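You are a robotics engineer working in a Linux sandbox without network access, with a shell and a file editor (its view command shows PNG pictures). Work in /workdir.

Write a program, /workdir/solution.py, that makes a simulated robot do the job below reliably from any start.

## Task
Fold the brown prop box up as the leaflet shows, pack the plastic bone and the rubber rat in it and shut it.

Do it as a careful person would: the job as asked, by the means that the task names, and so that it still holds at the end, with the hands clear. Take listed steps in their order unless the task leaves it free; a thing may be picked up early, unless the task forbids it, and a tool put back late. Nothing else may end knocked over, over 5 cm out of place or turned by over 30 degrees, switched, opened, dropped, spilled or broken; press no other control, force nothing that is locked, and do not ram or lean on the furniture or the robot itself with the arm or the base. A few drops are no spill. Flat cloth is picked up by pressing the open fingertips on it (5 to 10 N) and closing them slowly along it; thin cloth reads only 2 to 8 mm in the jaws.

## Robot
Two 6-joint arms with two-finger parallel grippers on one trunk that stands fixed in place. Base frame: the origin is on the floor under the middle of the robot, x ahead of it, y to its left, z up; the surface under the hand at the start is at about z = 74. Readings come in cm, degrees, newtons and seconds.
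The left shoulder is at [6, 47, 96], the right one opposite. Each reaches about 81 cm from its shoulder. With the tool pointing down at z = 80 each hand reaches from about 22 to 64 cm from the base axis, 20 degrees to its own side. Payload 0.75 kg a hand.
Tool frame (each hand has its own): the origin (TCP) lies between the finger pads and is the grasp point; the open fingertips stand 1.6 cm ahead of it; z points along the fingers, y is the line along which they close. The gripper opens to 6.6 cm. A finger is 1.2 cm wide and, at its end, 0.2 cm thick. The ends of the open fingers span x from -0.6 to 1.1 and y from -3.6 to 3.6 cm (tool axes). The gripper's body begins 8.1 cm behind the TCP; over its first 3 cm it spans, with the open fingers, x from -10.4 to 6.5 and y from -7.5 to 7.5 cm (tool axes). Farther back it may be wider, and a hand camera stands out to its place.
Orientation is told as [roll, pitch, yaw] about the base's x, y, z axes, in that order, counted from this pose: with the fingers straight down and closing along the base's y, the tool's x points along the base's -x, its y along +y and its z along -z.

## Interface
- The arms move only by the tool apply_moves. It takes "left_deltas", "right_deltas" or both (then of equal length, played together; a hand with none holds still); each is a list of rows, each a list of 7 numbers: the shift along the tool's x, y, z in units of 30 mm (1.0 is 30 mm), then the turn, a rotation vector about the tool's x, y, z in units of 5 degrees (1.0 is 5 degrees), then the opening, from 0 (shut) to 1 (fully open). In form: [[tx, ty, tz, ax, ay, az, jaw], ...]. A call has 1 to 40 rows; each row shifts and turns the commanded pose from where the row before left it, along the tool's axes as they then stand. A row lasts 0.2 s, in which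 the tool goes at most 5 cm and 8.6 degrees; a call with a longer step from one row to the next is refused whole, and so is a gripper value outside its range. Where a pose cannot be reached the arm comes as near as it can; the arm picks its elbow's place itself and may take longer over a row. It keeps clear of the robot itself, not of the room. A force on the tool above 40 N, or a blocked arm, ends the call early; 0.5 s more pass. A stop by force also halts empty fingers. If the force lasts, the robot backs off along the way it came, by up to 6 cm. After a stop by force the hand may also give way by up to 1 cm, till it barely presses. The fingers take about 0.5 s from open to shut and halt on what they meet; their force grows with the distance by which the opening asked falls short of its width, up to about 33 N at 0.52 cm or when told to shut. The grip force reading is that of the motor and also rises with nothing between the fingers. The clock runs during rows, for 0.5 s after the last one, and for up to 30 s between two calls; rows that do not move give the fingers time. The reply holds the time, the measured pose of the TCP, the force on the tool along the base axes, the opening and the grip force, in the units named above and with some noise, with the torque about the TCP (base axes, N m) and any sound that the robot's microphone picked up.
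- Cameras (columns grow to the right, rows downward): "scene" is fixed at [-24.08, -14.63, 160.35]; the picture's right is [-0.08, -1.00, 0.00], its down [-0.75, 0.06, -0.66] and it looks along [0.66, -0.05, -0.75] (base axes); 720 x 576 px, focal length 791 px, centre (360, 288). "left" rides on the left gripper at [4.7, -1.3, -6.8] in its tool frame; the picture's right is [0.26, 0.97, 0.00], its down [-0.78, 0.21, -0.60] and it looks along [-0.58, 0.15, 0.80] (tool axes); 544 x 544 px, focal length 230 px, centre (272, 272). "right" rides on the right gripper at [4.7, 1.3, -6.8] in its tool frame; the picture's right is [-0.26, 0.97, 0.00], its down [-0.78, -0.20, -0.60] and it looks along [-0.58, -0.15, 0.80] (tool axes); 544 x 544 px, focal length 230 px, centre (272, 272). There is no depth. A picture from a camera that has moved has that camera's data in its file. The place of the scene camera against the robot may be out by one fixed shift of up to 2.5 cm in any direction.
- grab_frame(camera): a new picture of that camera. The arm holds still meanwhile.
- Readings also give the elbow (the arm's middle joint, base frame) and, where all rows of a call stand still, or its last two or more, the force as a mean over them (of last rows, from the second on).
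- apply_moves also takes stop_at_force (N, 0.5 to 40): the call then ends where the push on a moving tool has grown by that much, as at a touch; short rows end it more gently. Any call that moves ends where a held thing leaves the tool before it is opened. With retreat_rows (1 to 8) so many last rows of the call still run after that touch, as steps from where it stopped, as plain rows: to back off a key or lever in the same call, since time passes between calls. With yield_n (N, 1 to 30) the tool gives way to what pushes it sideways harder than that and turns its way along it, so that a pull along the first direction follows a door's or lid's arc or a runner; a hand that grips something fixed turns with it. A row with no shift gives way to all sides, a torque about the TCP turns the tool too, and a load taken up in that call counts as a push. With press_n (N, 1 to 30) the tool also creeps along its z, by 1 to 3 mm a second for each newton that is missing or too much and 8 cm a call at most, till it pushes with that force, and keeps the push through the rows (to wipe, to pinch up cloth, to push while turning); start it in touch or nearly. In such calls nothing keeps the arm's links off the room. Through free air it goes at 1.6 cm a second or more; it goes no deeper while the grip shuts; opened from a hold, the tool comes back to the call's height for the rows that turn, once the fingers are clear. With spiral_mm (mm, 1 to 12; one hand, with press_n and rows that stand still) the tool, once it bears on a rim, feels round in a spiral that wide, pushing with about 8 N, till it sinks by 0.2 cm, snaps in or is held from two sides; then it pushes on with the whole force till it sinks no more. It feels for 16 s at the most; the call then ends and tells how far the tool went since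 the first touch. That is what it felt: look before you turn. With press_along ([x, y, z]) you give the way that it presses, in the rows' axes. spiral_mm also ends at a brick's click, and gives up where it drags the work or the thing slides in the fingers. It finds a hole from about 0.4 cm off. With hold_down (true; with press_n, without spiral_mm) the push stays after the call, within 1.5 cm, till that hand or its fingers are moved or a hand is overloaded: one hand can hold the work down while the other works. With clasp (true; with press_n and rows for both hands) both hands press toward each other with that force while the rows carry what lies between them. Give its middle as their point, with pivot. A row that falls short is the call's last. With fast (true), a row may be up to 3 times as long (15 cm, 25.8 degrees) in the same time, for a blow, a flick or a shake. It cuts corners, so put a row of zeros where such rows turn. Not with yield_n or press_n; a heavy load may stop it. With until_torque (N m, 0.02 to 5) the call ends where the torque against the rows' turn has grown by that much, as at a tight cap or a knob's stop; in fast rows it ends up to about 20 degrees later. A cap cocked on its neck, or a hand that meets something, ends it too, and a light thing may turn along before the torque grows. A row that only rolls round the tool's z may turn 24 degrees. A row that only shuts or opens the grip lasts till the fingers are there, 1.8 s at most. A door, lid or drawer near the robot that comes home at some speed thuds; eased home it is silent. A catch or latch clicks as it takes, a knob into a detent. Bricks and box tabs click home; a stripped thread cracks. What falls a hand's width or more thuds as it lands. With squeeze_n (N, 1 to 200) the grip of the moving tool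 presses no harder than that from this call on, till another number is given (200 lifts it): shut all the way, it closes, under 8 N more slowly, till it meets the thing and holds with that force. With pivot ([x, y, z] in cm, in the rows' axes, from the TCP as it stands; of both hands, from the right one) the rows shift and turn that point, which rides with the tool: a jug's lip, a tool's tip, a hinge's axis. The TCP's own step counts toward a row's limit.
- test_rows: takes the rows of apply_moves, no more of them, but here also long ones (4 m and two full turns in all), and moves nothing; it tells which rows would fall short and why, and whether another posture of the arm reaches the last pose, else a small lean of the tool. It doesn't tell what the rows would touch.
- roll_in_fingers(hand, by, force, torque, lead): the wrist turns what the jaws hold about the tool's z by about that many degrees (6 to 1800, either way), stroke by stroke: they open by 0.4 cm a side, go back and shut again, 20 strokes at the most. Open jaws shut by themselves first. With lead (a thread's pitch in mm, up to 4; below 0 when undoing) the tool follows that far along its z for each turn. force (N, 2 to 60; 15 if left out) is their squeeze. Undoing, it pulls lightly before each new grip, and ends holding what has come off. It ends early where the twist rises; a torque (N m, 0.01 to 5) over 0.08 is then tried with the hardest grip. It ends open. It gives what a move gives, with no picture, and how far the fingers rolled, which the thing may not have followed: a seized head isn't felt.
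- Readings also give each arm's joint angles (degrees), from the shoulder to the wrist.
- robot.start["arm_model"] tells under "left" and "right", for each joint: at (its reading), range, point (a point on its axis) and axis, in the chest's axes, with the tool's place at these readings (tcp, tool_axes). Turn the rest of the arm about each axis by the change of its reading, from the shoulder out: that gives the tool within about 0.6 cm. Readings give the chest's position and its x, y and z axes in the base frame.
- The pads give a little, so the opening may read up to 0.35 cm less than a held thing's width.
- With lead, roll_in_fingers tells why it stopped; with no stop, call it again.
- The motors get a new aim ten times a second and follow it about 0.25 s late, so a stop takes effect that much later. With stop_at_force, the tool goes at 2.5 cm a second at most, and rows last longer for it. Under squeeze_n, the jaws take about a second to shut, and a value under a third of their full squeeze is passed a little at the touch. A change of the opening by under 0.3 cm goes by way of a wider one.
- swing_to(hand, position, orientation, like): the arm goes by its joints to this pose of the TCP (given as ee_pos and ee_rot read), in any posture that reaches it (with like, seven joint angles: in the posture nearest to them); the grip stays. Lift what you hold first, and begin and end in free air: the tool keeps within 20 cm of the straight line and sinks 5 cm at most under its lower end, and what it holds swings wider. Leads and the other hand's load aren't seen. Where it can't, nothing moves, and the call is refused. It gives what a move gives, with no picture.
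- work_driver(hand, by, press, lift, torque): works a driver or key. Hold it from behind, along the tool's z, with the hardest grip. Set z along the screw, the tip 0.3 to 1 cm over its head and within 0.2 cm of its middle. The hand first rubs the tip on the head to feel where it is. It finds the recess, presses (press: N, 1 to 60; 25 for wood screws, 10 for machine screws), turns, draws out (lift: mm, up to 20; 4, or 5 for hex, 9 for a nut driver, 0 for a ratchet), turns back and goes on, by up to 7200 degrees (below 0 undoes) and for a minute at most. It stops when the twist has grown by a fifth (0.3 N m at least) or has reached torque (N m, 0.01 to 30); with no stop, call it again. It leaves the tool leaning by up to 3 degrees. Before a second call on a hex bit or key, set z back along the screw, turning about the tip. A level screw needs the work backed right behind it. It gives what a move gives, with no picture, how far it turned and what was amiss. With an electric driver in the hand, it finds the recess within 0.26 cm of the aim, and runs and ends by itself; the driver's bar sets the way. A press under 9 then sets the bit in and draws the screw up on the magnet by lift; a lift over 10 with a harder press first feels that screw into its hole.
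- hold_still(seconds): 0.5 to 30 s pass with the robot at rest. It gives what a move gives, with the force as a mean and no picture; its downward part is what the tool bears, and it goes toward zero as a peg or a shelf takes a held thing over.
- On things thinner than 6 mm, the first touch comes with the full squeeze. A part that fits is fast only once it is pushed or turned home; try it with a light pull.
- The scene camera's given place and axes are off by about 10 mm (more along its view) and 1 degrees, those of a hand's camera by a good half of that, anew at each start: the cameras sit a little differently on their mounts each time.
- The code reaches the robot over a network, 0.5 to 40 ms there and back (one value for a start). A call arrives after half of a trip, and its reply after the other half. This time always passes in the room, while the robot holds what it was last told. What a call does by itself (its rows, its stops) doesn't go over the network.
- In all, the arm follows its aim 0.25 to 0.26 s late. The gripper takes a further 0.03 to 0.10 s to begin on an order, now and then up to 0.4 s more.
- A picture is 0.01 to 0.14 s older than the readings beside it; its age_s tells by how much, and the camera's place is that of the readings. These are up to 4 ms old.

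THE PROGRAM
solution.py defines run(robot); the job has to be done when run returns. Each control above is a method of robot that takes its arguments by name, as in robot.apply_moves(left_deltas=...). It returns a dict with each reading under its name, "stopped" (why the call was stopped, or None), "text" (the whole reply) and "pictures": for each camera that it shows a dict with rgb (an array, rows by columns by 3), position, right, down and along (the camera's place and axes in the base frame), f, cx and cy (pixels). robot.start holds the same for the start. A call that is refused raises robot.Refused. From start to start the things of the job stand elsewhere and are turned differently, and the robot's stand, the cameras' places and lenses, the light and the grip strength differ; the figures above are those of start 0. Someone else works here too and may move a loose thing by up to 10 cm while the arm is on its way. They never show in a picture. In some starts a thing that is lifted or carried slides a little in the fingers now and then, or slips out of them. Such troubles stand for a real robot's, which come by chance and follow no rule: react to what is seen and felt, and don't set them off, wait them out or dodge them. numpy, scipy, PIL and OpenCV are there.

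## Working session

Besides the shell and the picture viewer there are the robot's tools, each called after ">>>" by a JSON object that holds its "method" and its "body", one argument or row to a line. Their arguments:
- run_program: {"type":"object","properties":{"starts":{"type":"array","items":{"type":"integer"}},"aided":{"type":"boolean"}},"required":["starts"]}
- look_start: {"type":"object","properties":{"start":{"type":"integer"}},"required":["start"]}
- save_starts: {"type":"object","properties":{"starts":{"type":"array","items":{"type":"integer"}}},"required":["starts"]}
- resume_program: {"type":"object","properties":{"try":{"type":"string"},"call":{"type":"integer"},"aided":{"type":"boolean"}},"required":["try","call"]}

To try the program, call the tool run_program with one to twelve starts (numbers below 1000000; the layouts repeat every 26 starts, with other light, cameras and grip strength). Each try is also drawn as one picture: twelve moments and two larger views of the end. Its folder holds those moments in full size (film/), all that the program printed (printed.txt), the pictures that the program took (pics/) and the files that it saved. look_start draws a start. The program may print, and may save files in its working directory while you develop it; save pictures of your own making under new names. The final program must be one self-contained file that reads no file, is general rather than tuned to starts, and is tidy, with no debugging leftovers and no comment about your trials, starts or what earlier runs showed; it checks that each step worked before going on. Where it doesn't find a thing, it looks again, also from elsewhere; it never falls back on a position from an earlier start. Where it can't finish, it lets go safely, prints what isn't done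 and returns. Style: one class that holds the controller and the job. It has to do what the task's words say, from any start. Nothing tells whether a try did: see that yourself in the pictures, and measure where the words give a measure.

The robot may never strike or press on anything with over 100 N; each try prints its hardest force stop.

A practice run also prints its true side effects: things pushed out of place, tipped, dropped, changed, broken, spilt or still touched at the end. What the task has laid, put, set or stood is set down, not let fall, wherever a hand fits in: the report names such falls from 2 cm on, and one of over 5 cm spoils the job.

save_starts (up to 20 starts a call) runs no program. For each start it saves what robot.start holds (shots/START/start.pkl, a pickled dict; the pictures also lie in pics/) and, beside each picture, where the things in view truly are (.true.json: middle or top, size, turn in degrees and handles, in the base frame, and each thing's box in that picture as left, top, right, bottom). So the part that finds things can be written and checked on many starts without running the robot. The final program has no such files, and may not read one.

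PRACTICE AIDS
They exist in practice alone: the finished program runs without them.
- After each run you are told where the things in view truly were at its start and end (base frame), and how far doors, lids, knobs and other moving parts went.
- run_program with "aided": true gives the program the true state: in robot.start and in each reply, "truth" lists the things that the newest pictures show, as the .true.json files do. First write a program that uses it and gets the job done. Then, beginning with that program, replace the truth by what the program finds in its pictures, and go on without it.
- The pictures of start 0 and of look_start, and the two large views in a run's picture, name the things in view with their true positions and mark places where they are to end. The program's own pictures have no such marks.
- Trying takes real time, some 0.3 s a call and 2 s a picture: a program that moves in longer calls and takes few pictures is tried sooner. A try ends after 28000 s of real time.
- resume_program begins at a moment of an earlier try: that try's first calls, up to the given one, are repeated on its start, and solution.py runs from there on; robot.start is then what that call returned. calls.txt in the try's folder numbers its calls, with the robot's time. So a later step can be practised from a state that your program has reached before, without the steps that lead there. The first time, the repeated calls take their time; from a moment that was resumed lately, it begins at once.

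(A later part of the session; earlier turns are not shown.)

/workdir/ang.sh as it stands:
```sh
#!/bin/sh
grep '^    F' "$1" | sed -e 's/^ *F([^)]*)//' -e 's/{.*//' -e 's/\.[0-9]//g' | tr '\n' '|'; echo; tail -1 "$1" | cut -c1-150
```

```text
truly, at the start (base frame, cm): brown prop box middle [44.2, -6.5, 74.1], turned 179.0 degrees; plastic bone middle [34.6, 13.5, 75.2], turned -138.0 degrees; brown prop box inside top [44.2, -6.6, 74.3], turned 179.0 degrees; rubber rat middle [63.7, 10.3, 75.3], turned -69.0 degrees; brown prop box inner wall middle [44.6, 10.2, 74.1], turned to 0.0 degrees (shut 90.0, open 0.0); brown prop box wall top middle [44.6, 7.4, 74.1], turned to -0.0 degrees (shut 90.0, open 0.0); brown prop box right front ear middle [33.9, 5.0, 74.1], turned to -0.0 degrees (shut 90.0, open 0.0); brown prop box front wall middle [44.5, 4.7, 74.1], turned to -0.0 degrees (shut 90.0, open 0.0); brown prop box right back ear middle [33.4, -17.3, 74.1], turned to 0.0 degrees (shut 90.0, open 0.0); brown prop box right side middle [33.6, -6.2, 74.1], turned to 0.0 degrees (shut 90.0, open 0.0); brown prop box back wall middle [44.0, -17.6, 74.1], turned to -0.0 degrees (shut 90.0, open 0.0); brown prop box right lid wing middle [34.1, -28.3, 74.1], turned to 0.0 degrees (shut 90.0, open 0.0); brown prop box left front ear middle [55.1, 4.5, 74.1], turned to -0.0 degrees (shut 90.0, open 0.0); brown prop box lid middle [43.7, -28.2, 74.1], turned to 0.0 degrees (shut 90.0, open 0.0); brown prop box left back ear middle [54.6, -17.8, 74.1], turned to 0.0 degrees (shut 90.0, open 0.0); brown prop box left side middle [54.8, -6.7, 74.1], turned to 0.0 degrees (shut 90.0, open 0.0)
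truly, at the end (base frame, cm): brown prop box middle [42.9, -6.4, 74.1], turned -174.0 degrees; plastic bone middle [45.7, 13.2, 75.2], turned 150.0 degrees; brown prop box inside top [42.9, -6.6, 74.3], turned -174.0 degrees; rubber rat middle [64.9, 11.1, 75.3], turned -66.0 degrees; brown prop box lid flap middle [45.6, -33.4, 86.4], turned to 64.1 degrees (shut 90.0, open 0.0); brown prop box right lid wing middle [37.5, -26.5, 82.3], turned to 100.4 degrees (shut 90.0, open 0.0); brown prop box lid middle [44.9, -26.4, 80.5], turned to -0.5 degrees (shut 90.0, open 0.0); brown prop box left lid wing middle [52.5, -25.0, 82.3], turned to 90.8 degrees (shut 90.0, open 0.0); brown prop box wall top middle [42.1, 1.9, 79.0], turned to 93.5 degrees (shut 90.0, open 0.0); brown prop box front wall middle [42.1, 2.2, 76.6], turned to 89.4 degrees (shut 90.0, open 0.0); brown prop box right back ear middle [38.4, -15.4, 76.6], turned to 87.5 degrees (shut 90.0, open 0.0); brown prop box inner wall middle [42.1, 1.5, 76.6], turned to 85.7 degrees (shut 90.0, open 0.0); brown prop box back wall middle [44.0, -17.2, 75.4], turned to 29.4 degrees (shut 90.0, open 0.0); brown prop box right side middle [34.8, -7.2, 76.6], turned to 89.6 degrees (shut 90.0, open 0.0)
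truly, parts that move: brown prop box inner wall turns from 90 (shut) to 0 (open) degrees: 0 at the start, -0.1 to 108.8 on the way, 85.7 at the end; brown prop box wall top turns from 90 (shut) to 0 (open) degrees: -0 at the start, -0.2 to 95.6 on the way, 93.5 at the end; brown prop box right front ear turns from 90 (shut) to 0 (open) degrees: -0 at the start, -26.4 to 146.1 on the way, 89.6 at the end; brown prop box front wall turns from 90 (shut) to 0 (open) degrees: -0 at the start, -0.3 to 90.6 on the way, 89.4 at the end; brown prop box right back ear turns from 90 (shut) to 0 (open) degrees: 0 at the start, -26.8 to 148.4 on the way, 87.5 at the end; brown prop box right side turns from 90 (shut) to 0 (open) degrees: 0 at the start, 0 to 147.4 on the way, 89.6 at the end; brown prop box back wall turns from 90 (shut) to 0 (open) degrees: -0 at the start, -0.4 to 73 on the way, 29.4 at the end; brown prop box right lid wing turns from 90 (shut) to 0 (open) degrees: 0 at the start, 0 to 169.2 on the way, 100.4 at the end
Not done: packing the rubber rat; packing the plastic bone; shutting the lid
```

```bash
cd /workdir; python3 lg.py 074_start29 | cut -c1-1500; echo; sed -n '/== 3 /,$p' runs/074_start29/log.txt | head -40 | cut -c1-200
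```

```text
#0 0:
#17 1:
#32 2rs: |drag (39,-5,28)>(40,-26,30) |drag (39,-21,33)>(40,-26,30) |x 6/1 |x 6/0 |x |drag (42,-23,34)>(40,-26,30) |! r:F40(-10.9,0.3,0.0) |! r:F40(-10.9,0.3,0.0) |! r:F40(-10.7,0.3,0.0) |x 5/0 |x 6/0 |drag (42,-24,35)>(40,-26,30) |x 5~3/0 |x 6/1 #136 SETBACK raising the right side the right side does not stay up
#139 2rs: |x 4/0 |drag (43,-24,34)>(40,-26,30) |! r:F40(-10.9,0.2,0.0) |x |drag (42,-25,35)>(40,-26,30) |x 10/8 |! r:F47(-10.4,0.0,0.1) |! r:F40(-10.7,0.0,0.0) |! r:F41(-10.8,0.0,0.0) |! r:F40(-10.7,0.0,0.0) |x 11/9 |drag (42,-25,36)>(40,-26,30) |S 25/24 |drag (42,-25,36)>(40,-26,30) |S 36/34 |S 73/72 |drag (42,-25,37)>(40,-26,30) |O |! r:F40(-5.1,-0.1,1.4) 84/84
#271 3ls: |drag (43,-26,21)>(38,-24,18) |x 1/0 |x |x |x |drag (34,-27,21)>(38,-24,18) |x 0/0 |x 1/0 |x #353 SETBACK raising the left side the left side does not stay up
#357 3ls: |drag (34,-27,24)>(38,-24,18) |x |x 2/0 |x 1/0 |x |drag (33,-27,18)>(38,-24,18) |x |x |x 1/0 #441 SETBACK raising the left side the left side does not stay up
#444 3ls: |drag (34,-26,20)>(38,-24,18) |x 1/1 |x 1/0 |x |drag (34,-26,22)>(38,-24,18) |! r:F45(8.4,0.2,1.4) |x |! r:F42(9.0,0.3,1.7) |x |x 2/1 |x 1/0 #531 SETBACK raising the left side the left side does not stay up #532 END t=1220 real=1807 False []

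#271 == 3 raising the left side t=598 real=922
#271  drag (43,-26,21) -> (38,-24,18)
#278   look r ok 125:0.95 (38,-24,19)e(-1.1,0.2,-0.1) rfe=-2~5/-0
#280   look r ok 141:0.96 (38,-24,19)e(-1.0,0.1,-0.2) rfe=-2~5/-0
#285  stroke -0 sq15 (0,-1) 10 -1 peak None
#287   look r ok 118:0.92 (37,-25,19)e(-1.0,0.1,-0.8) ls=1~2/0 rfe=-2~5/-0
#289   look r ok 125:0.98 (37,-25,19)e(-1.0,0.1,-0.8) rfe=-2~5/-0
#294  stroke 0 sq15 (0,-1) 10 -1 peak None
#296   look r ok 120:0.92 (36,-26,20)e(-1.0,0.1,-0.2) ls=1~2/0 rfe=-2~5/-0
#298   look r ok 125:0.98 (36,-26,20)e(-1.0,0.1,-0.2) rfe=-2~5/-0
#303  stroke 0 sq15 (0,-1) 10 -1 peak None
#305   look r ok 124:0.92 (35,-26,20)e(-1.0,0.0,-0.2) ls=1~2/0 rfe=-2~5/-0
#307   look r ok 127:0.98 (35,-26,20)e(-1.0,0.1,-0.1) rfe=-2~5/-0
#312  stroke 0 sq15 (0,-1) 10 -1 peak None
#314   look r ok 117:0.92 (34,-27,21)e(-1.0,0.1,-0.1) ls=1~2/0 rfe=-2~5/-0
#316   look r ok 123:0.98 (34,-27,21)e(-1.0,0.1,0.0) rfe=-2~5/-0
#316  drag (34,-27,21) -> (38,-24,18)
#318   look r ok 162:0.98 (34,-27,21)e(-1.0,0.1,0.0) rfe=-2~4/-0
#325   look r ok 150:0.96 (38,-24,19)e(-1.0,0.1,-0.3) rfe=-2~5/-0
#327   look r ok 151:0.94 (38,-24,19)e(-0.9,0.1,-0.4) rfe=-2~5/-0
#332  stroke 0 sq15 (0,-1) 10 -1 peak None
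#334   look r ok 118:0.91 (36,-25,19)e(-1.0,0.1,-0.8) ls=0~2/0 rfe=-2~5/-0
#336   look r ok 127:0.98 (36,-25,19)e(-1.0,0.1,-0.7) rfe=-2~5/-0
#340  stroke 0 sq15 (0,-1) 10 -1 peak None
#342   look r ok 125:0.91 (36,-25,21)e(-1.0,0.1,-0.4) ls=1~2/0 rfe=-2~5/-0
#344   look r ok 135:0.95 (36,-25,21)e(-1.0,0.1,-0.3) rfe=-2~5/-0
#349  stroke -0 sq15 (0,-1) 10 -1 peak None
#351   look r ok 117:0.92 (34,-26,23)e(-1.0,0.1,-0.6) ls=1~2/0 rfe=-2~5/-0
#353   look r ok 129:0.95 (34,-26,23)e(-1.0,0.1,-0.6) rfe=-2~5/-0
#353 == SETBACK raising the left side the left side does not stay up
#357   look r ok 136:0.92 (34,-27,24)e(-1.0,0.0,-0.4) rfe=-2~5/-0
#357 == 3 raising the left side t=806 real=1242
#357  drag (34,-27,24) -> (38,-24,18)
#359   look r ok 117:0.91 (34,-26,24)e(-1.0,0.0,-0.5) rfe=-1~1/-0
#366   look r ok 122:0.89 (38,-24,15)e(-1.1,0.4,0.2) 
#368   look r ok 96:0.99 (38,-24,15)e(-1.1,0.2,0.2) 
#373  stroke 0 sq15 (0,-1) 10 -1 peak None
#375   look r ok 99:1.00 (37,-25,16)e(-1.0,0.1,-0.8) ls=1~2/0
#377   look r ok 135:0.98 (37,-25,16)e(-1.0,0.0,-0.8) 
#382  stroke 0 sq15 (0,-1) 10 -1 peak None
```

```bash
cd /workdir; for s in 23 9 24 20 0 31 36 37 40 48 51; do echo "--- $s"; awk '/== 8 /{f=1} /== 9 /{if(f)exit} f' runs/074_start$s/log.txt | grep -E 'wt=|iw=|stroke|!' | sed -E 's/ l \([^)]*\) e(\([^)]*\)) r\([^)]*\) j[0-9.]+ w[0-9.]+/ e\1/; s/B\(.*//; s/look ([lr]) ok [0-9:. ]*(\([^)]*\))e\([^)]*\)/L\1\2/; s/#[0-9]+ +//; s/(ls|rs|lfe|rfe|lbe|rbe|fw)=[-0-9~\/]+ ?//g' | tr '\n' '|' | cut -c1-900; echo; done
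```

```text
--- 23
r (-0.4,15.0,0.3) e(-0.2,-0.9,0.0) r(-0.8,0.7,-0.1) j3.9 w5.6 F(8,18,15) wt=3 |r (-0.1,13.9,1.2) e(0.1,-1.6,-0.4) r(-1.6,-0.6,0.7) j4.1 w4.0 F(4,6,16) wt=0 |stroke 0 sq12 (1,0) 12 1 peak None|r (-0.4,15.0,0.2) e(-0.2,-0.9,0.0) r(-1.0,0.6,-0.4) j3.9 w5.2 F(9,19,16) iw=5 |r (-0.3,14.4,1.5) e(-0.1,-0.9,0.0) r(-0.9,-0.4,1.1) j3.7 w5.0 F(5,11,16) wt=10 iw=27 |r (-0.2,16.3,6.8) e(0.0,0.0,-0.2) r(-0.2,0.2,-0.2) j6.5 w6.5 F(-10,-12,2) wt=0 iw=10 |stroke 0 sq12 (1,0) 12 1 peak 30|Lr(42,-25,8) iw=2~3/10|r (-0.2,15.1,0.3) e(0.0,-0.8,0.0) r(-0.7,0.6,-0.2) j3.9 w5.5 F(9,16,15) iw=14 |r (-0.1,14.6,1.4) e(0.0,-0.8,-0.1) r(-1.0,-1.4,1.8) j4.0 w4.9 F(7,12,13) wt=10 iw=34 |r (-0.2,16.3,6.9) e(0.0,0.0,-0.1) r(0.0,0.2,0.1) j6.6 w6.6 F(-13,-12,2) wt=0 iw=16 |stroke 4 sq12 (1,0) 12 1 peak 36|Lr(42,-27,8) iw=6~3/16|Ll(42,-27,8) iw=6~3/16|Ll(42,-27,8) iw=6~3/16|Ll(42,-27,8) iw=6~3/16|Ll(42,-27,8) iw=6~3/16|Ll(4

--- 9
r (-0.3,14.5,1.4) e(-0.2,-0.9,-0.1) r(-1.0,-0.3,1.3) j3.9 w5.0 F(-5,5,31) wt=10 iw=24 |r (-0.3,16.2,7.2) e(-0.1,-0.1,0.2) r(-0.1,0.1,0.0) j6.6 w6.6 F(-3,-3,-8) wt=0 iw=6 |stroke 0 sq12 (1,0) 12 1 peak 32|r (-0.3,14.4,1.4) e(-0.2,-0.8,0.0) r(-1.1,-0.3,1.3) j3.5 w4.7 F(-11,1,38) wt=6 iw=33 |! stopped in row 3 (right): F at 48 N  (-0.2,14.7,1.7)|r (-0.2,16.1,6.9) e(0.0,-0.1,-0.1) r(0.1,-0.1,-0.3) j6.2 w6.2 F(-3,-4,-9) wt=0 iw=15 |stroke 3 sq12 (1,0) 12 1 peak 32|Lr(40,-25,24) iw=5~3/15|Lr(40,-25,24) iw=5~3/15|Lr(36,-8,9) iw=5~3/15|Ll(36,-8,9) iw=5~3/15|Ll(36,-8,9) iw=5~3/15|Ll(36,-8,9) iw=6~3/15|Ll(36,-8,9) iw=6~3/15|Ll(36,-8,9) iw=6~3/15|Ll(36,-8,9) iw=6~3/15|Ll(36,-8,9) iw=6~3/15|Ll(36,-8,9) iw=7~3/15|Ll(36,-8,9) iw=6~3/15|e(0.4,0.4,0.1) F(1,7,-12) wt=12 iw=32 |e(0.3,0.4,-0.1) F(2,1,4) wt=39 iw=40 |e(0.3,0.4,-0.3) F(-4,10,4) wt=92 iw=34 |e(0.3,0.4,0.0) F(0,2,-10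) wt=52 iw=19 |Ll(36,-8,8) 

--- 24
r (0.4,14.3,1.4) e(0.5,-1.2,-0.2) r(-2.6,-0.9,0.7) j4.1 w5.0 F(2,17,17) wt=14 iw=18 |r (0.0,16.2,7.0) e(0.2,-0.2,0.0) r(-0.3,-0.4,-0.3) j6.6 w6.6 F(-6,-19,2) wt=0 iw=5 |stroke 1 sq12 (1,0) 17 1 peak 33|r (0.1,14.5,1.4) e(0.2,-0.8,-0.1) r(-1.7,-0.3,1.0) j3.8 w5.0 F(3,15,16) wt=13 iw=26 |r (0.0,16.2,7.0) e(0.2,-0.1,0.0) r(-0.1,-0.1,-0.2) j6.6 w6.6 F(-7,-20,1) wt=1 iw=10 |stroke 5 sq12 (1,0) 12 1 peak 37|Lr(30,-17,-5) iw=4~3/10|r (-0.1,15.1,0.2) e(0.1,-0.8,-0.1) r(-1.7,0.4,-0.5) j3.9 w5.7 F(4,21,15) iw=13 |r (-0.1,14.6,1.5) e(0.0,-0.8,-0.1) r(-1.3,0.1,0.9) j4.0 w5.0 F(5,12,13) wt=11 iw=35 |r (-0.2,16.3,7.2) e(0.0,0.0,0.2) r(0.0,-0.2,-0.1) j6.6 w6.6 F(-5,-19,2) wt=1 iw=15 |stroke 7 sq12 (1,0) 12 1 peak 40|Lr(30,-18,-5) iw=7~3/15|Lr(30,-18,-5) iw=7~3/15|Lr(36,-8,-4) iw=7~3/15|Ll(36,-8,-4) iw=7~3/15|Ll(36,-8,-4) iw=7~3/15|e(0.1,-0.2,0.1) F(-1,6,-11) wt=15 iw=34 |e(-0.2,-0.3,0.1) F(3,3,4) wt=49

--- 20
r (-0.2,14.4,1.5) e(-0.1,-1.0,-0.1) r(-1.1,-0.4,1.2) j3.9 w5.0 F(6,10,17) wt=12 iw=22 |r (-0.3,16.2,7.1) e(-0.1,-0.2,0.1) r(-0.3,0.1,0.0) j6.6 w6.6 F(-14,-15,1) wt=0 iw=7 |stroke 0 sq12 (1,0) 12 1 peak 32|r (-0.4,15.0,0.1) e(-0.2,-0.8,-0.1) r(-1.0,0.8,-0.4) j3.9 w5.1 F(10,20,16) iw=10 |r (-0.1,14.2,1.4) e(0.0,-1.0,-0.1) r(-1.3,-0.5,1.5) j3.7 w4.9 F(4,9,18) wt=9 iw=32 |r (-0.1,16.0,6.9) e(0.1,-0.2,-0.1) r(-0.2,0.1,-0.2) j6.4 w6.5 F(-15,-15,2) wt=0 iw=13 |stroke 4 sq12 (1,0) 12 1 peak 35|Lr(42,-23,9) iw=5~3/13|Ll(44,-22,10) iw=5~3/13|Ll(45,-22,9) iw=5~3/13|Ll(45,-22,9) iw=5~3/13|Ll(45,-22,10) iw=6~3/13|Ll(46,-22,10) iw=6~3/13|Ll(46,-22,10) iw=6~3/13|Ll(46,-22,10) iw=6~3/13|Ll(46,-22,10) iw=6~3/13|! stopped in row 4 (right): F at 40 N  (0.7,11.8,3.5)|! stopped in row 5 (right): F at 49 N  (0.8,11.9,3.6)|! stopped in row 4 (right): F at 58 N  (0.9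,11.8,3.5)|Ll(47,-21,7) iw=6~3/13|e(-0.2,-0.5

--- 0
r (-0.3,14.5,1.6) e(-0.1,-1.0,0.0) r(-1.3,0.1,1.4) j4.1 w5.2 F(3,9,14) wt=15 iw=20 |r (-0.2,16.2,7.1) e(0.0,-0.1,0.1) r(0.2,0.0,0.0) j6.6 w6.6 F(-7,-18,0) wt=1 iw=6 |stroke 1 sq12 (1,0) 12 1 peak 34|r (-0.3,14.6,1.5) e(-0.2,-0.8,0.0) r(-1.2,0.0,1.6) j3.9 w4.9 F(2,11,13) wt=14 iw=26 |r (-0.1,16.2,7.1) e(0.1,-0.1,0.1) r(0.2,-0.1,-0.1) j6.6 w6.6 F(-7,-17,0) wt=1 iw=11 |stroke 5 sq12 (1,0) 12 1 peak 37|Lr(31,-17,3) iw=5~3/11|! stopped in row 5 (right): the held thing left the tool (14.7,26.0,6.2)|Lr(31,-17,3) iw=5~3/11|Lr(38,-8,-9) iw=4~3/11|Ll(38,-8,-9) iw=5~3/11|Ll(38,-8,-10) iw=5~3/11|e(0.1,-0.2,0.2) F(1,4,-12) wt=19 iw=29 |e(-0.2,-0.3,0.2) F(6,3,2) wt=58 |e(-0.3,-0.1,-0.3) F(-11,12,6) wt=98 |e(0.0,0.0,0.2) F(-2,2,-9) wt=58 iw=14 |Ll(38,-8,-10) wt=56~4/58 iw=16~4/14|

--- 31
r (-0.2,14.4,1.4) e(-0.1,-1.0,-0.1) r(-1.4,-0.9,1.5) j4.0 w5.0 F(6,10,16) wt=16 iw=17 |r (-0.3,16.2,6.9) e(-0.1,-0.1,-0.1) r(-0.4,0.1,-0.2) j6.6 w6.6 F(-13,-13,1) wt=2 iw=3 |stroke 0 sq12 (1,0) 12 1 peak 32|r (-0.3,14.2,1.4) e(-0.1,-1.1,-0.1) r(-1.2,-0.5,1.1) j3.7 w5.0 F(4,8,17) wt=14 iw=24 |r (-0.3,16.2,7.1) e(-0.1,-0.1,0.1) r(0.1,-0.2,-0.1) j6.5 w6.5 F(-5,-5,-8) wt=2 iw=8 |stroke 2 sq12 (1,0) 12 1 peak 32|r (-0.2,14.8,0.2) e(-0.1,-1.0,-0.1) r(-0.9,0.7,-0.4) j3.9 w5.7 F(10,18,15) iw=11 |r (0.1,14.1,1.4) e(0.2,-1.3,-0.2) r(-1.2,-0.9,0.6) j4.1 w4.8 F(6,7,13) wt=14 iw=29 |r (-0.1,16.3,7.0) e(0.1,0.0,0.0) r(0.2,-0.1,-0.2) j6.6 w6.6 F(-3,-4,-8) wt=2 iw=12 |stroke 6 sq12 (1,0) 12 1 peak 39|Lr(43,-25,14) iw=6~3/12|Ll(43,-25,14) iw=7~3/12|Ll(43,-25,14) iw=7~3/12|e(0.1,0.0,0.1) F(0,1,-10) wt=16 iw=28 |e(0.0,-0.4,1.2) F(3,-7,-6) wt=51 iw=36 |e(-0.1,0.0,-0.2) F(-2,17,12) wt=86 |e(0.1,-0.1,0.1) F(-

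--- 36
r (-0.1,15.1,0.3) e(0.0,-0.8,0.0) r(-0.9,0.4,-0.4) j3.9 w5.3 F(3,16,16) wt=3 |r (-0.1,14.8,1.6) e(0.1,-0.6,0.0) r(-0.6,-0.8,1.7) j3.9 w5.0 F(6,13,16) wt=12 iw=23 |r (-0.1,16.1,7.0) e(0.1,-0.2,0.0) r(-0.5,-0.3,-0.1) j6.6 w6.6 F(-14,-17,1) wt=0 iw=8 |stroke 0 sq12 (1,0) 12 1 peak 31|r (-0.1,15.2,0.3) e(0.0,-0.7,0.0) r(-0.7,0.3,-0.6) j3.9 w5.0 F(9,20,15) iw=11 |r (0.0,14.6,1.5) e(0.1,-0.7,0.0) r(-0.8,-1.2,2.2) j3.7 w4.8 F(4,11,17) wt=8 iw=35 |r (-0.1,16.1,7.0) e(0.1,-0.1,0.0) r(-0.3,0.0,-0.4) j6.4 w6.5 F(-15,-17,2) wt=0 iw=15 |stroke 6 sq12 (1,0) 12 1 peak 36|Lr(43,-24,6) wt=6~3/0 iw=6~3/15|Ll(43,-24,7) iw=5~3/15|Ll(43,-24,6) iw=6~3/15|Ll(43,-24,7) iw=6~3/15|Ll(43,-24,6) iw=6~3/15|Ll(43,-24,6) iw=6~3/15|Ll(43,-24,6) iw=6~3/15|Ll(43,-24,6) iw=6~3/15|Ll(43,-24,6) iw=7~3/15|Ll(43,-24,6) iw=7~3/15|e(0.1,0.0,0.0) F(1,2,-12) wt=12 iw=32 |e(0.0,-0.3,1.1) F(8,-9,-8) wt=37 iw=57 |e(0.0,0.1,-0.4) F(-

--- 37
r (-0.4,14.6,1.5) e(-0.2,-0.7,0.0) r(-1.4,-0.8,0.7) j3.7 w5.0 F(-9,1,37) wt=9 iw=25 |! stopped in row 4 (right): F at 48 N  (-0.3,15.3,1.9)|r (-0.2,16.3,7.0) e(0.0,0.0,0.0) r(-0.1,-0.2,-0.4) j6.5 w6.5 F(-1,-2,-9) wt=0 iw=9 |stroke 0 sq12 (1,0) 12 1 peak 31|Lr(39,-25,19) iw=3~3/9|r (-0.4,15.0,0.3) e(-0.2,-0.9,0.0) r(-1.0,0.6,-0.1) j3.9 w4.9 F(11,16,15) iw=12 |r (-0.4,14.3,1.5) e(-0.2,-0.9,0.0) r(-1.2,-0.4,1.2) j3.5 w4.8 F(-11,2,37) wt=6 iw=37 |! stopped in row 3 (right): F at 51 N  (-0.2,14.6,1.8)|r (-0.2,15.9,6.9) e(0.0,-0.3,-0.1) r(-0.1,-0.3,0.0) j6.3 w6.3 F(-1,-4,-10) wt=0 iw=17 |stroke 5 sq12 (1,0) 12 1 peak 34|Lr(40,-27,20) wt=6~3/0 iw=6~3/17|Lr(40,-26,20) wt=7~2/0 iw=8~3/17|Lr(36,-8,8) wt=8~3/0 iw=8~3/17|Ll(37,-9,8) wt=8~3/0 iw=9~3/17|Ll(37,-9,7) wt=8~3/0 iw=9~3/17|Ll(37,-9,7) wt=8~2/0 iw=9~3/17|Ll(37,-9,7) wt=7~2/0 iw=8~3/17|Ll(37,-9,7) wt=7~2/0 iw=9~3/17|Ll(37,-9,7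) wt=7~2/0 iw=9~

--- 40
r (0.4,14.7,1.4) e(0.3,-0.6,-0.1) r(-0.9,-0.7,-0.5) j3.9 w4.9 F(2,11,18) wt=14 iw=20 |r (0.5,16.2,6.9) e(0.3,-0.1,-0.1) r(-0.1,-0.2,0.3) j6.6 w6.6 F(-12,-14,1) wt=0 iw=5 |stroke 0 sq12 (-1,0) 12 -1 peak 32|r (0.5,15.2,0.1) e(0.3,-0.7,-0.2) r(-1.1,-0.5,0.0) j3.9 w5.0 F(9,19,15) iw=8 |r (0.5,14.5,1.4) e(0.4,-0.8,-0.1) r(-1.1,-0.5,-0.5) j3.6 w4.9 F(6,13,16) wt=11 iw=29 |r (0.2,16.1,7.0) e(0.0,-0.1,0.0) r(-0.1,-0.1,0.1) j6.4 w6.4 F(-12,-15,2) wt=1 iw=11 |stroke 2 sq12 (-1,0) 12 -1 peak 31|Lr(35,-26,2) iw=4~3/11|r (0.3,15.1,0.2) e(0.2,-0.7,-0.2) r(-1.1,-0.4,0.1) j3.9 w5.6 F(8,17,15) iw=14 |r (0.5,14.7,1.4) e(0.3,-0.7,-0.1) r(-0.7,-1.2,0.2) j4.1 w5.0 F(5,11,13) wt=11 iw=37 |r (0.4,16.1,6.9) e(0.2,-0.2,-0.1) r(-0.3,-0.3,0.2) j6.6 w6.6 F(-12,-12,1) wt=1 iw=16 |stroke 6 sq12 (-1,0) 12 -1 peak 39|Lr(35,-27,3) iw=6~3/16|Ll(35,-27,3) iw=6~3/16|Ll(35,-27,3) iw=7~3/16|Ll(35,-27,2) iw=7~3/16|Ll(35,-27,

--- 48
r (0.0,14.3,1.4) e(0.1,-1.1,-0.2) r(-1.5,-1.0,1.4) j3.9 w4.9 F(7,10,16) wt=12 iw=21 |r (-0.1,16.2,7.0) e(0.1,-0.1,0.0) r(-0.3,0.2,0.0) j6.6 w6.6 F(-16,-15,0) wt=0 iw=7 |stroke 0 sq12 (1,0) 12 1 peak 32|r (-0.2,14.2,1.3) e(-0.1,-1.1,-0.2) r(-1.1,-0.2,1.2) j3.7 w4.9 F(4,8,16) wt=8 iw=33 |r (-0.2,16.0,6.7) e(0.0,-0.2,-0.3) r(-0.1,0.0,-0.1) j6.4 w6.5 F(-15,-14,1) wt=0 iw=14 |stroke 3 sq12 (1,0) 12 1 peak 34|Lr(43,-23,12) iw=5~3/14|Ll(43,-24,11) iw=5~3/14|Ll(43,-24,11) iw=5~3/14|Ll(43,-24,11) iw=5~3/14|Ll(43,-24,11) iw=6~3/14|Ll(43,-24,11) iw=6~3/14|Ll(43,-24,11) iw=6~3/14|Ll(43,-24,11) iw=6~3/14|Ll(43,-24,11) iw=6~3/14|Ll(43,-24,11) iw=7~3/14|e(-0.1,-0.1,-0.3) F(0,4,-11) wt=12 iw=31 |e(0.0,-0.4,0.6) F(3,-7,-8) wt=54 iw=35 |e(0.0,0.2,-0.6) F(-6,20,10) wt=92 |e(-0.1,0.1,-0.2) F(0,2,-8) wt=54 iw=17 |Ll(43,-24,11) wt=55~4/54 iw=16~4/17|

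--- 51
r (-0.2,15.2,0.3) e(0.0,-0.7,0.0) r(-0.9,0.6,-0.4) j3.9 w5.2 F(9,21,16) wt=3 |r (-0.1,14.6,1.6) e(0.0,-0.8,0.0) r(-1.0,-0.8,1.5) j3.8 w5.0 F(-2,8,16) wt=14 iw=20 |r (-0.2,16.4,7.0) e(0.0,0.0,0.0) r(-0.1,-0.2,-0.2) j6.6 w6.6 F(-14,-17,0) wt=1 iw=6 |stroke 0 sq12 (1,0) 12 1 peak 31|r (-0.3,15.2,0.3) e(-0.1,-0.7,0.0) r(-0.8,0.7,-0.4) j3.9 w4.9 F(9,20,16) iw=9 |r (-0.1,14.3,1.5) e(0.0,-0.9,0.1) r(-0.9,-0.4,0.8) j3.6 w4.8 F(0,6,19) wt=9 iw=32 |r (-0.2,16.2,7.1) e(0.0,0.0,0.1) r(-0.1,0.1,-0.1) j6.3 w6.3 F(-15,-16,0) wt=1 iw=13 |stroke 4 sq12 (1,0) 12 1 peak 34|Lr(43,-23,8) iw=5~3/13|Ll(43,-23,8) iw=5~3/13|Ll(43,-23,8) iw=5~3/13|Ll(43,-23,8) iw=5~3/13|Ll(43,-23,9) iw=5~3/13|Ll(43,-23,9) iw=6~3/13|Ll(43,-22,9) iw=6~3/13|Ll(43,-22,9) iw=6~3/13|Ll(43,-22,9) iw=6~3/13|Ll(43,-22,9) iw=6~3/13|e(0.1,0.1,-0.1) F(2,-2,-10) wt=14 iw=30 |e(0.0,-0.2,0.6) F(7,-11,-10) wt=41 iw=50 |e(0.0,0.1,-0.4) F(-5,19,9)
```

```bash
cd /workdir; for s in 23 9 24 20 0 31 36 37 40 48 51; do echo "--- $s $(awk '/== 8 /{f=1} /== 9 /{if(f)exit} f' runs/074_start$s/log.txt | grep 'look l' | tail -1 | sed -E 's/.*ok [0-9:. ]*//' | cut -c1-30)"; awk '/== 8 /{f=1} /== 9 /{if(f)exit} f' runs/074_start$s/log.txt | grep -E '  l \(|left\)' | tail -n +2| sed -E 's/ l (\([^)]*\)) e(\([^)]*\)) r\([^)]*\) j[0-9.]+ w([0-9.]+)/ e\2 w\3/; s/F\([^)]*\)//; s/#[0-9]+ +//; s/ +/ /g' | tr '\n' '|' | cut -c1-420; echo; done
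```

```text
--- 23 (43,-27,8)e(0.7,0.2,-0.2) wt=5
e(-0.1,-0.1,0.1) w2.5 wt=14 iw=35 B(-0.7,0.0,0.2)|e(-0.1,-0.3,0.8) w3.4 wt=48 iw=48 B(-0.7,0.0,0.2)|e(-0.1,0.1,-0.4) w3.5 wt=86 B(-0.7,0.0,0.2)|e(0.0,0.0,0.0) w3.5 wt=50 iw=25 B(-0.7,0.0,0.2)|

--- 9 (36,-8,8)e(0.0,0.2,0.5) lfe=92
e(0.4,0.4,0.1) w2.5 wt=12 iw=32 B(-0.2,-0.2,-1.0)|e(0.3,0.4,-0.1) w3.4 wt=39 iw=40 B(-0.1,-0.2,0.0)|e(0.3,0.4,-0.3) w3.5 wt=92 iw=34 B(-0.1,-0.2,0.0)|e(0.3,0.4,0.0) w3.5 wt=52 iw=19 B(-0.1,-0.2,0.0)|

--- 24 (36,-8,-4)e(-0.2,0.3,0.8) wt=5
e(0.1,-0.2,0.1) w2.6 wt=15 iw=34 B(0.3,-0.4,-0.8)|e(-0.2,-0.3,0.1) w3.4 wt=49 iw=42 B(0.3,-0.4,-0.8)|e(-0.2,-0.1,-0.2) w3.5 wt=89 iw=39 B(0.3,-0.4,-0.8)|e(0.1,-0.1,0.2) w3.5 wt=53 iw=20 B(0.3,-0.4,-0.8)|

--- 20 (37,-11,4)e(-0.1,-0.1,-1.0) lf
e(-0.2,-0.5,0.9) w2.5 ls=89 lfe=70 fw=10 wt=7 iw=23 B(-2.6,-2.1,-0.1)|e(-0.7,-0.9,1.5) w3.3 ls=85 lfe=67 fw=3 wt=3 iw=17 B(-2.4,-5.4,1.9)|e(-0.6,-0.2,-0.4) w3.5 B(-2.2,-7.0,1.9)|e(0.2,0.2,0.1) w3.5 fw=0 B(-2.1,-7.1,1.9)|e(0.0,-0.1,-0.1) w2.5 B(-1.8,-1.0,-1.2)|e(-0.1,-0.4,0.3) w2.5 fw=4 wt=12 iw=29 B(-1.5,-1.1,0.8)|e(-0.9,-0.9,1.2) w3.4 ls=88 lfe=58 fw=7 wt=5 iw=19 B(-0.2,-4.2,7.8)|e(-0.9,-0.2,-0.8) w3.5 ls=85 lfe=64 

--- 0 (38,-8,-10)e(0.2,0.2,0.3) wt=5
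e(0.1,-0.2,0.2) w2.6 wt=19 iw=29 B(-0.2,-0.2,-0.3)|e(-0.2,-0.3,0.2) w3.4 wt=58 B(-0.2,-0.2,-0.3)|e(-0.3,-0.1,-0.3) w3.5 wt=98 B(-0.2,-0.2,-0.3)|e(0.0,0.0,0.2) w3.5 wt=58 iw=14 B(-0.2,-0.2,-0.3)|

--- 31 (43,-25,14)e(-0.2,0.4,0.0) lfe
e(0.1,0.0,0.1) w2.6 wt=16 iw=28 B(0.0,-0.4,-0.1)|e(0.0,-0.4,1.2) w3.4 wt=51 iw=36 B(0.0,-0.4,-0.1)|e(-0.1,0.0,-0.2) w3.5 wt=86 B(0.0,-0.4,-0.1)|e(0.1,-0.1,0.1) w3.5 wt=50 iw=16 B(0.0,-0.4,-0.1)|

--- 36 (43,-24,7)e(0.7,-0.1,-0.5) lfe
e(0.1,0.0,0.0) w2.6 wt=12 iw=32 B(-0.7,0.3,0.6)|e(0.0,-0.3,1.1) w3.5 wt=37 iw=57 B(-0.6,0.3,0.6)|e(0.0,0.1,-0.4) w3.6 iw=97 B(-0.6,0.2,0.6)|e(0.2,0.1,0.1) w3.5 wt=20 iw=56 B(-0.6,0.3,0.6)|

--- 37 (37,-9,7)e(-0.3,-0.3,-1.5) wt=
e(-0.1,0.1,0.0) w2.6 wt=11 iw=34 B(0.3,0.2,1.3)|e(-0.1,0.0,0.0) w3.5 wt=40 iw=45 B(0.3,0.2,1.3)|e(-0.2,0.2,-0.3) w3.5 wt=82 iw=42 B(0.3,0.2,1.3)|e(0.0,0.0,0.0) w3.5 wt=49 iw=22 B(0.3,0.2,1.3)|

--- 40 (35,-27,2)e(0.7,-0.1,-0.1) wt=
e(0.2,0.0,0.2) w2.5 wt=14 iw=34 B(-0.7,0.2,0.0)|e(0.0,-0.5,1.4) w3.4 wt=39 iw=59 B(-0.7,0.2,0.0)|e(-0.1,0.2,-0.4) w3.6 iw=94 B(-0.7,0.2,0.0)|e(0.0,-0.1,0.2) w3.5 wt=21 iw=54 B(-0.7,0.2,0.0)|

--- 48 (43,-24,11)e(0.4,-0.8,-0.8) wt
e(-0.1,-0.1,-0.3) w2.5 wt=12 iw=31 B(-0.3,0.9,1.0)|e(0.0,-0.4,0.6) w3.4 wt=54 iw=35 B(-0.3,0.9,1.0)|e(0.0,0.2,-0.6) w3.6 wt=92 B(-0.3,0.9,1.0)|e(-0.1,0.1,-0.2) w3.6 wt=54 iw=17 B(-0.3,0.9,1.0)|

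--- 51 (43,-22,9)e(0.5,0.4,0.7) wt=54
e(0.1,0.1,-0.1) w2.6 wt=14 iw=30 B(-0.6,-0.4,-0.7)|e(0.0,-0.2,0.6) w3.4 wt=41 iw=50 B(-0.6,-0.4,-0.7)|e(0.0,0.1,-0.4) w3.6 wt=79 B(-0.6,-0.4,-0.7)|e(0.1,0.1,0.0) w3.5 wt=47 iw=26 B(-0.6,-0.4,-0.7)|
```

```bash
cd /workdir; for s in 23 9 24 20 0 31 36 37 40 48 51; do echo "--- $s"; python3 lg.py 074_start$s 9 9 | sed 's/|carry[^|]*//g; s/|sight[^|]*//g' | head -2 | cut -c1-420; done
```

```text
--- 23

--- 9

--- 24

--- 20

--- 0

--- 31

--- 36

--- 37

--- 40

--- 48

--- 51
```

```bash
cd /workdir; python3 lg.py 074_start51 | grep -A30 '14' | tail -8 | cut -c1-700; echo; sed -n '/== 14 /,$p' runs/074_start51/log.txt | head -24 | cut -c1-170
```

```text
#324 9fw: |carry plastic bone 2.2 left (46,14,-30) (-0.1,0.2,-1.0) |sight plastic bone True (34.5,14.0,42.0) (-0.1,0.5,0.0) |carry plastic bone 2.3 left (46,14,150) (-0.1,0.2,-1.0) |sight plastic bone True (45.7,13.7,150.0) (0.0,0.5,0.0) |drag (43,-22,9)>(38,-10,12) 23/22 |! heard: click, click (0.1,8.3,0.6) |! l:F40(0.1,8.3,0.6)
#402 10llw: |x [#411 BAD r 94:0.55] 11~4/9 7/9 |S 21/24 |S 22~3/16 |S |S 21~3/16 |S 25~4/16 |drag (34,-10,-2)>(40,-10,6) |S 29~5/33 |S 72/71 |O |! r:left (4.6,-23.2,0.8) 86/85 |O 83/91 #508 SETBACK raising the left lid wing the left lid wing does not stay up
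#511 11rlw: |drag (37,-10,-5)>(40,-10,6) |! r:left (-7.4,-23.2,1.4) |S 23/21 |S 73/71 |O 100/100
#550 12lf: |! r:F40(-0.1,-30.0,1.8) |x 10/18 12/18 |S 28/34 28/34 |S 67/69
#581 13bw: bw=30/29,l=-2/-0
#607 14: |carry rubber rat -0.5 left (46,-7,87) (0.5,-0.1,-0.9) |carry rubber rat -0.9 left (34,14,450) (0.5,-0.1,-0.9) |sight rubber rat True (63.0,10.4,114.0) (-0.7,0.1,3.0) |carry rubber rat -1.5 left (34,12,270) (0.4,-0.2,-0.9) |sight rubber rat True (63.0,10.4,114.0) (-0.7,0.1,3.0) |carry rubber rat -1.5 left (46,-7,287) (0.4,-0.2,-0.9) |carry rubber rat -1.5 left (46,-7,287) (0.4,-0.2,-0.9) |sight rubber rat True (63.0,10.7,114.0) (-0.7,0.4,3.0) |carry rubber rat -1.2 left (46,-7,87) (0.4,0.0,-0.9) |sight rubber rat True (63.1,10.5,114.0) (-0.6,0.2,3.0) |carry rubber rat -1.5 left (46,-7,287) (0.4,-0.2,-0.9) |carry rubber rat -1.5 left (34,14,450) (0.4,-0.2,-0.9) |sight rubber rat True
#694 14: |carry rubber rat -1.5 left (47,-7,287) (0.4,-0.2,-0.9) |carry rubber rat -1.5 left (34,14,450) (0.4,-0.2,-0.9) |sight rubber rat True (63.0,10.8,114.0) (-0.7,0.5,3.0) |carry rubber rat -0.5 left (34,14,450) (0.5,0.0,-0.9) |sight rubber rat True (62.8,10.5,114.0) (-0.9,0.2,3.0) |carry rubber rat -1.1 left (46,-7,87) (0.4,0.0,-0.9) |carry rubber rat -1.1 left (46,-7,87) (0.4,0.0,-0.9) |sight rubber rat True (63.1,10.5,114.0) (-0.6,0.2,3.0) |carry rubber rat -1.5 left (47,-7,287) (0.4,-0.2,-0.9) |! l:F40(20.8,14.3,4.5) |sight rubber rat True (62.8,10.5,114.0) (-0.9,0.2,3.0) |carry rubber rat -1.2 left (46,-7,87) (0.4,0.0,-0.9) |carry rubber rat -0.6 left (34,14,450) (0.5,0.0,-0.9) |si
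#783 14: |carry rubber rat -1.5 left (47,-7,287) (0.4,-0.2,-0.9) |carry rubber rat -1.5 left (34,14,450) (0.4,-0.2,-0.9) |sight rubber rat True (63.0,10.6,114.0) (-0.7,0.3,3.0) |carry rubber rat -1.5 left (34,14,450) (0.4,-0.2,-0.9) |! l:F40(20.7,14.4,4.4) |! l:F40(21.4,13.2,4.7) |! l:F40(21.5,15.0,5.4) |sight rubber rat True (62.7,10.6,114.0) (-1.0,0.3,3.0) |carry rubber rat -1.0 left (47,-7,87) (0.4,0.0,-0.9) |carry rubber rat -1.0 left (47,-7,87) (0.4,0.0,-0.9) |sight rubber rat True (63.0,10.6,114.0) (-0.7,0.3,3.0) |carry rubber rat -1.5 left (46,-7,287) (0.4,-0.2,-0.9) |sight rubber rat True (63.0,10.4,114.0) (-0.7,0.1,3.0) |carry rubber rat -1.5 left (47,-7,287) (0.4,-0.2,-0.9) |carry 

#607 == 14 packing the rubber rat t=1510 real=2119
#607  carry rubber rat -0.5 left (46,-7,87) (0.5,-0.1,-0.9)
#607  carry rubber rat -0.9 left (34,14,450) (0.5,-0.1,-0.9)
#610   sight rubber rat True (63.0,10.4,114.0) (-0.7,0.1,3.0)
#610  carry rubber rat -1.5 left (34,12,270) (0.4,-0.2,-0.9)
#612     l (20.8,14.3,4.8) e(0.1,-0.1,0.4) r(-0.4,-0.4,0.0) j6.6 w6.6 F(29,-26,-5) 
#613     l (22.5,13.1,6.1) e(0.9,-0.8,5.0) r(-3.1,-2.8,-0.1) j6.6 w6.6 F(-27,23,2) 
#614     l (20.0,13.7,4.4) e(0.1,0.0,0.0) r(-0.2,0.1,0.3) j6.6 w6.6 F(28,-27,-5) 
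#615     l (21.5,12.6,4.6) e(0.7,-0.8,3.5) r(-2.2,-2.0,-0.1) j6.6 w6.6 F(-26,24,2) 
#616     l (21.5,14.8,4.6) e(0.0,-0.1,0.2) r(-0.3,0.0,0.3) j6.6 w6.6 F(27,-26,-8) 
#617     l (23.5,13.5,7.6) e(1.1,-1.0,6.5) r(-3.6,-3.6,0.1) j6.6 w6.6 F(-25,22,1) 
#618     l (23.7,13.5,7.2) e(1.3,-1.1,6.4) r(-3.8,-4.0,0.3) j0.0 w1.1 F(-5,3,1) 
#619     l (21.8,13.8,9.5) e(0.3,-0.2,1.3) r(-0.8,-0.9,0.0) j0.0 w0.0 F(21,-20,-1) 
#620     l (21.8,13.8,11.3) e(0.2,-0.2,1.3) r(-1.0,-0.6,0.2) j2.9 w3.0 F(-16,16,3) 
#622   sight rubber rat True (63.0,10.4,114.0) (-0.7,0.1,3.0)
#622  carry rubber rat -1.5 left (46,-7,287) (0.4,-0.2,-0.9)
#622  carry rubber rat -1.5 left (46,-7,287) (0.4,-0.2,-0.9)
#624   sight rubber rat True (63.0,10.7,114.0) (-0.7,0.4,3.0)
#624  carry rubber rat -1.2 left (46,-7,87) (0.4,0.0,-0.9)
#627     l (20.5,14.3,4.9) e(0.0,0.0,0.1) r(-0.2,-0.1,-0.1) j6.6 w6.6 F(28,-27,-6) 
#628     l (22.3,13.6,5.2) e(0.7,-0.7,3.7) r(-2.0,-1.9,-0.1) j6.6 w6.6 F(-24,24,3) 
#629     l (19.6,14.1,5.0) e(0.0,0.0,0.2) r(-0.3,-0.4,-0.1) j6.6 w6.6 F(26,-26,-6) 
#630     l (20.9,13.7,2.5) e(0.2,-0.2,1.0) r(-0.6,-0.3,-0.2) j6.6 w6.6 F(-24,24,3) 
#631     l (21.3,14.5,4.9) e(-0.1,-0.1,0.2) r(-0.3,0.4,-0.2) j6.6 w6.6 F(-3,3,-6) 
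```

```bash
cd /workdir; python3 lg.py 074_start24 | sed -E 's/\|sight[^|]*//g; s/\|carry (rubber|plastic) ([a-z]+) ([-0-9.]+) ([lr])[a-z]+ (\([^)]*\))[^|]*/|c\2\3\4\5/g' | cut -c1-520
```

```text
#0 0: [#15 BAD r 4:1.00]
#17 1:
#31 2rs: |crat1.9r(58,-20,60)|crat2.3r(58,-20,60)|cbone4.4l(40,10,180)|cbone4.4l(40,10,180)|cbone4.4l(40,10,180)|drag (33,-13,-37)>(42,-14,-30) |drag (41,-13,-38)>(42,-14,-30) |drag (42,-13,-37)>(42,-14,-30) |x 7/7 |crat1.9r(30,2,390)|crat0.8r(30,2,60)|! r:left (17.1,2.4,3.3) |crat0.8r(28,0,60)|crat0.8r(28,0,60)|S 22/22 |drag (45,-14,-32)>(42,-14,-30) |! r:F40(-9.2,0.0,1.1) |S 27/26 |S 54/54 |drag (45,-15,-30)>(42,-14,-30) |S 67/66 |drag (45,-16,-29)>(42,-14,-30) |O 84/83
#213 3ls: |x 1/0 |S 14~3/14 |drag (41,-13,-33)>(42,-14,-30) |S 27~3/28 |x 27~8/51 28~8/51 |drag (41,-13,-33)>(42,-14,-30) 44~4/51 48~3/50 |S 67/70 |O 82/83
#292 4lfe: 40/39 81/80
#308 5rfe: 37/40 82/83
#326 6lbe: |drag (41,-16,-33)>(46,-18,-42) 33/34 84/86
#353 7rbe: |drag (48,-17,-47)>(46,-18,-42) 35/37 84/86
#376 8wt: |carry rubber rat -9.0 None |drag (47,-17,-42)>(30,-14,0) |cbone1.8r(56,-16,390)|cbone1.9r(56,-16,30)|crat1.8r(48,-26,90)|crat1.8r(48,-26,90)|drag (34,-13,-26)>(30,-14,0) |S |S iw=4~3/10 |S iw=7~3/15 |crat2.4r(52,-6,270)|crat2.4r(52,-6,270)|drag (30,-18,-5)>(36,-8,-6) wt=55~4/53,iw=16~4/20
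#551 9fw: 24/22 |! l:left (-0.3,7.0,1.5) |! l:F40(-0.8,7.8,0.5) |! l:F40(-0.8,7.8,0.5) |! l:F40(-0.9,7.9,0.4) |! l:F40(-0.9,7.9,0.5) |! l:F40(-1.2,8.1,0.4) |! l:F40(-1.6,8.2,0.4) 61/54 |! l:F40(-0.4,7.8,0.9) |! l:F40(-0.6,7.9,0.6) |! l:F40(-0.7,8.0,0.8) |! l:F40(-0.9,8.0,1.2) |! l:F40(-1.0,8.4,1.1) 62/54 |! l:left (-0.4,7.0,3.4) |! l:left (-0.6,6.9,1.9) 89/90 |drag (36,-7,2)>(34,-4,0) |! heard: click, click (-0.1,7.9,5.2)
#704 10llw: |x 9/10 |S 21~5/26 24~3/26 |! r:F44(7.4,-23.1,1.7) |S 22~3/16 |! r:F43(7.5,-23.0,1.7) |S 22/17 |drag (30,-4,-6)>(36,-4,-6) 17/17 |S 24~5/28 |S 22~3/16 |! r:F40(7.4,-23.1,0.3) |S 24/19 |drag (31,-3,-8)>(36,-4,-6) |S 28~6/32 |S 73/71 |O |! r:left (4.7,-23.2,0.9) 96/95
#820 11rlw: |drag (34,-4,-8)>(38,0,6) |x 10/15 |drag (39,0,6)>(38,2,6) |S 32/32 |S 74/74 |O 98/100
#878 12lf: |cbone1.9r(28,-44,150)|cbone1.9r(28,-44,150)|drag (41,2,6)>(32,-4,0) |x 10~4/19 14/19 |drag (32,-2,0)>(32,-4,0) |S 29~3/34 |drag (31,-2,1)>(32,-4,0) #932 END t=2101 real=2864 False []
```

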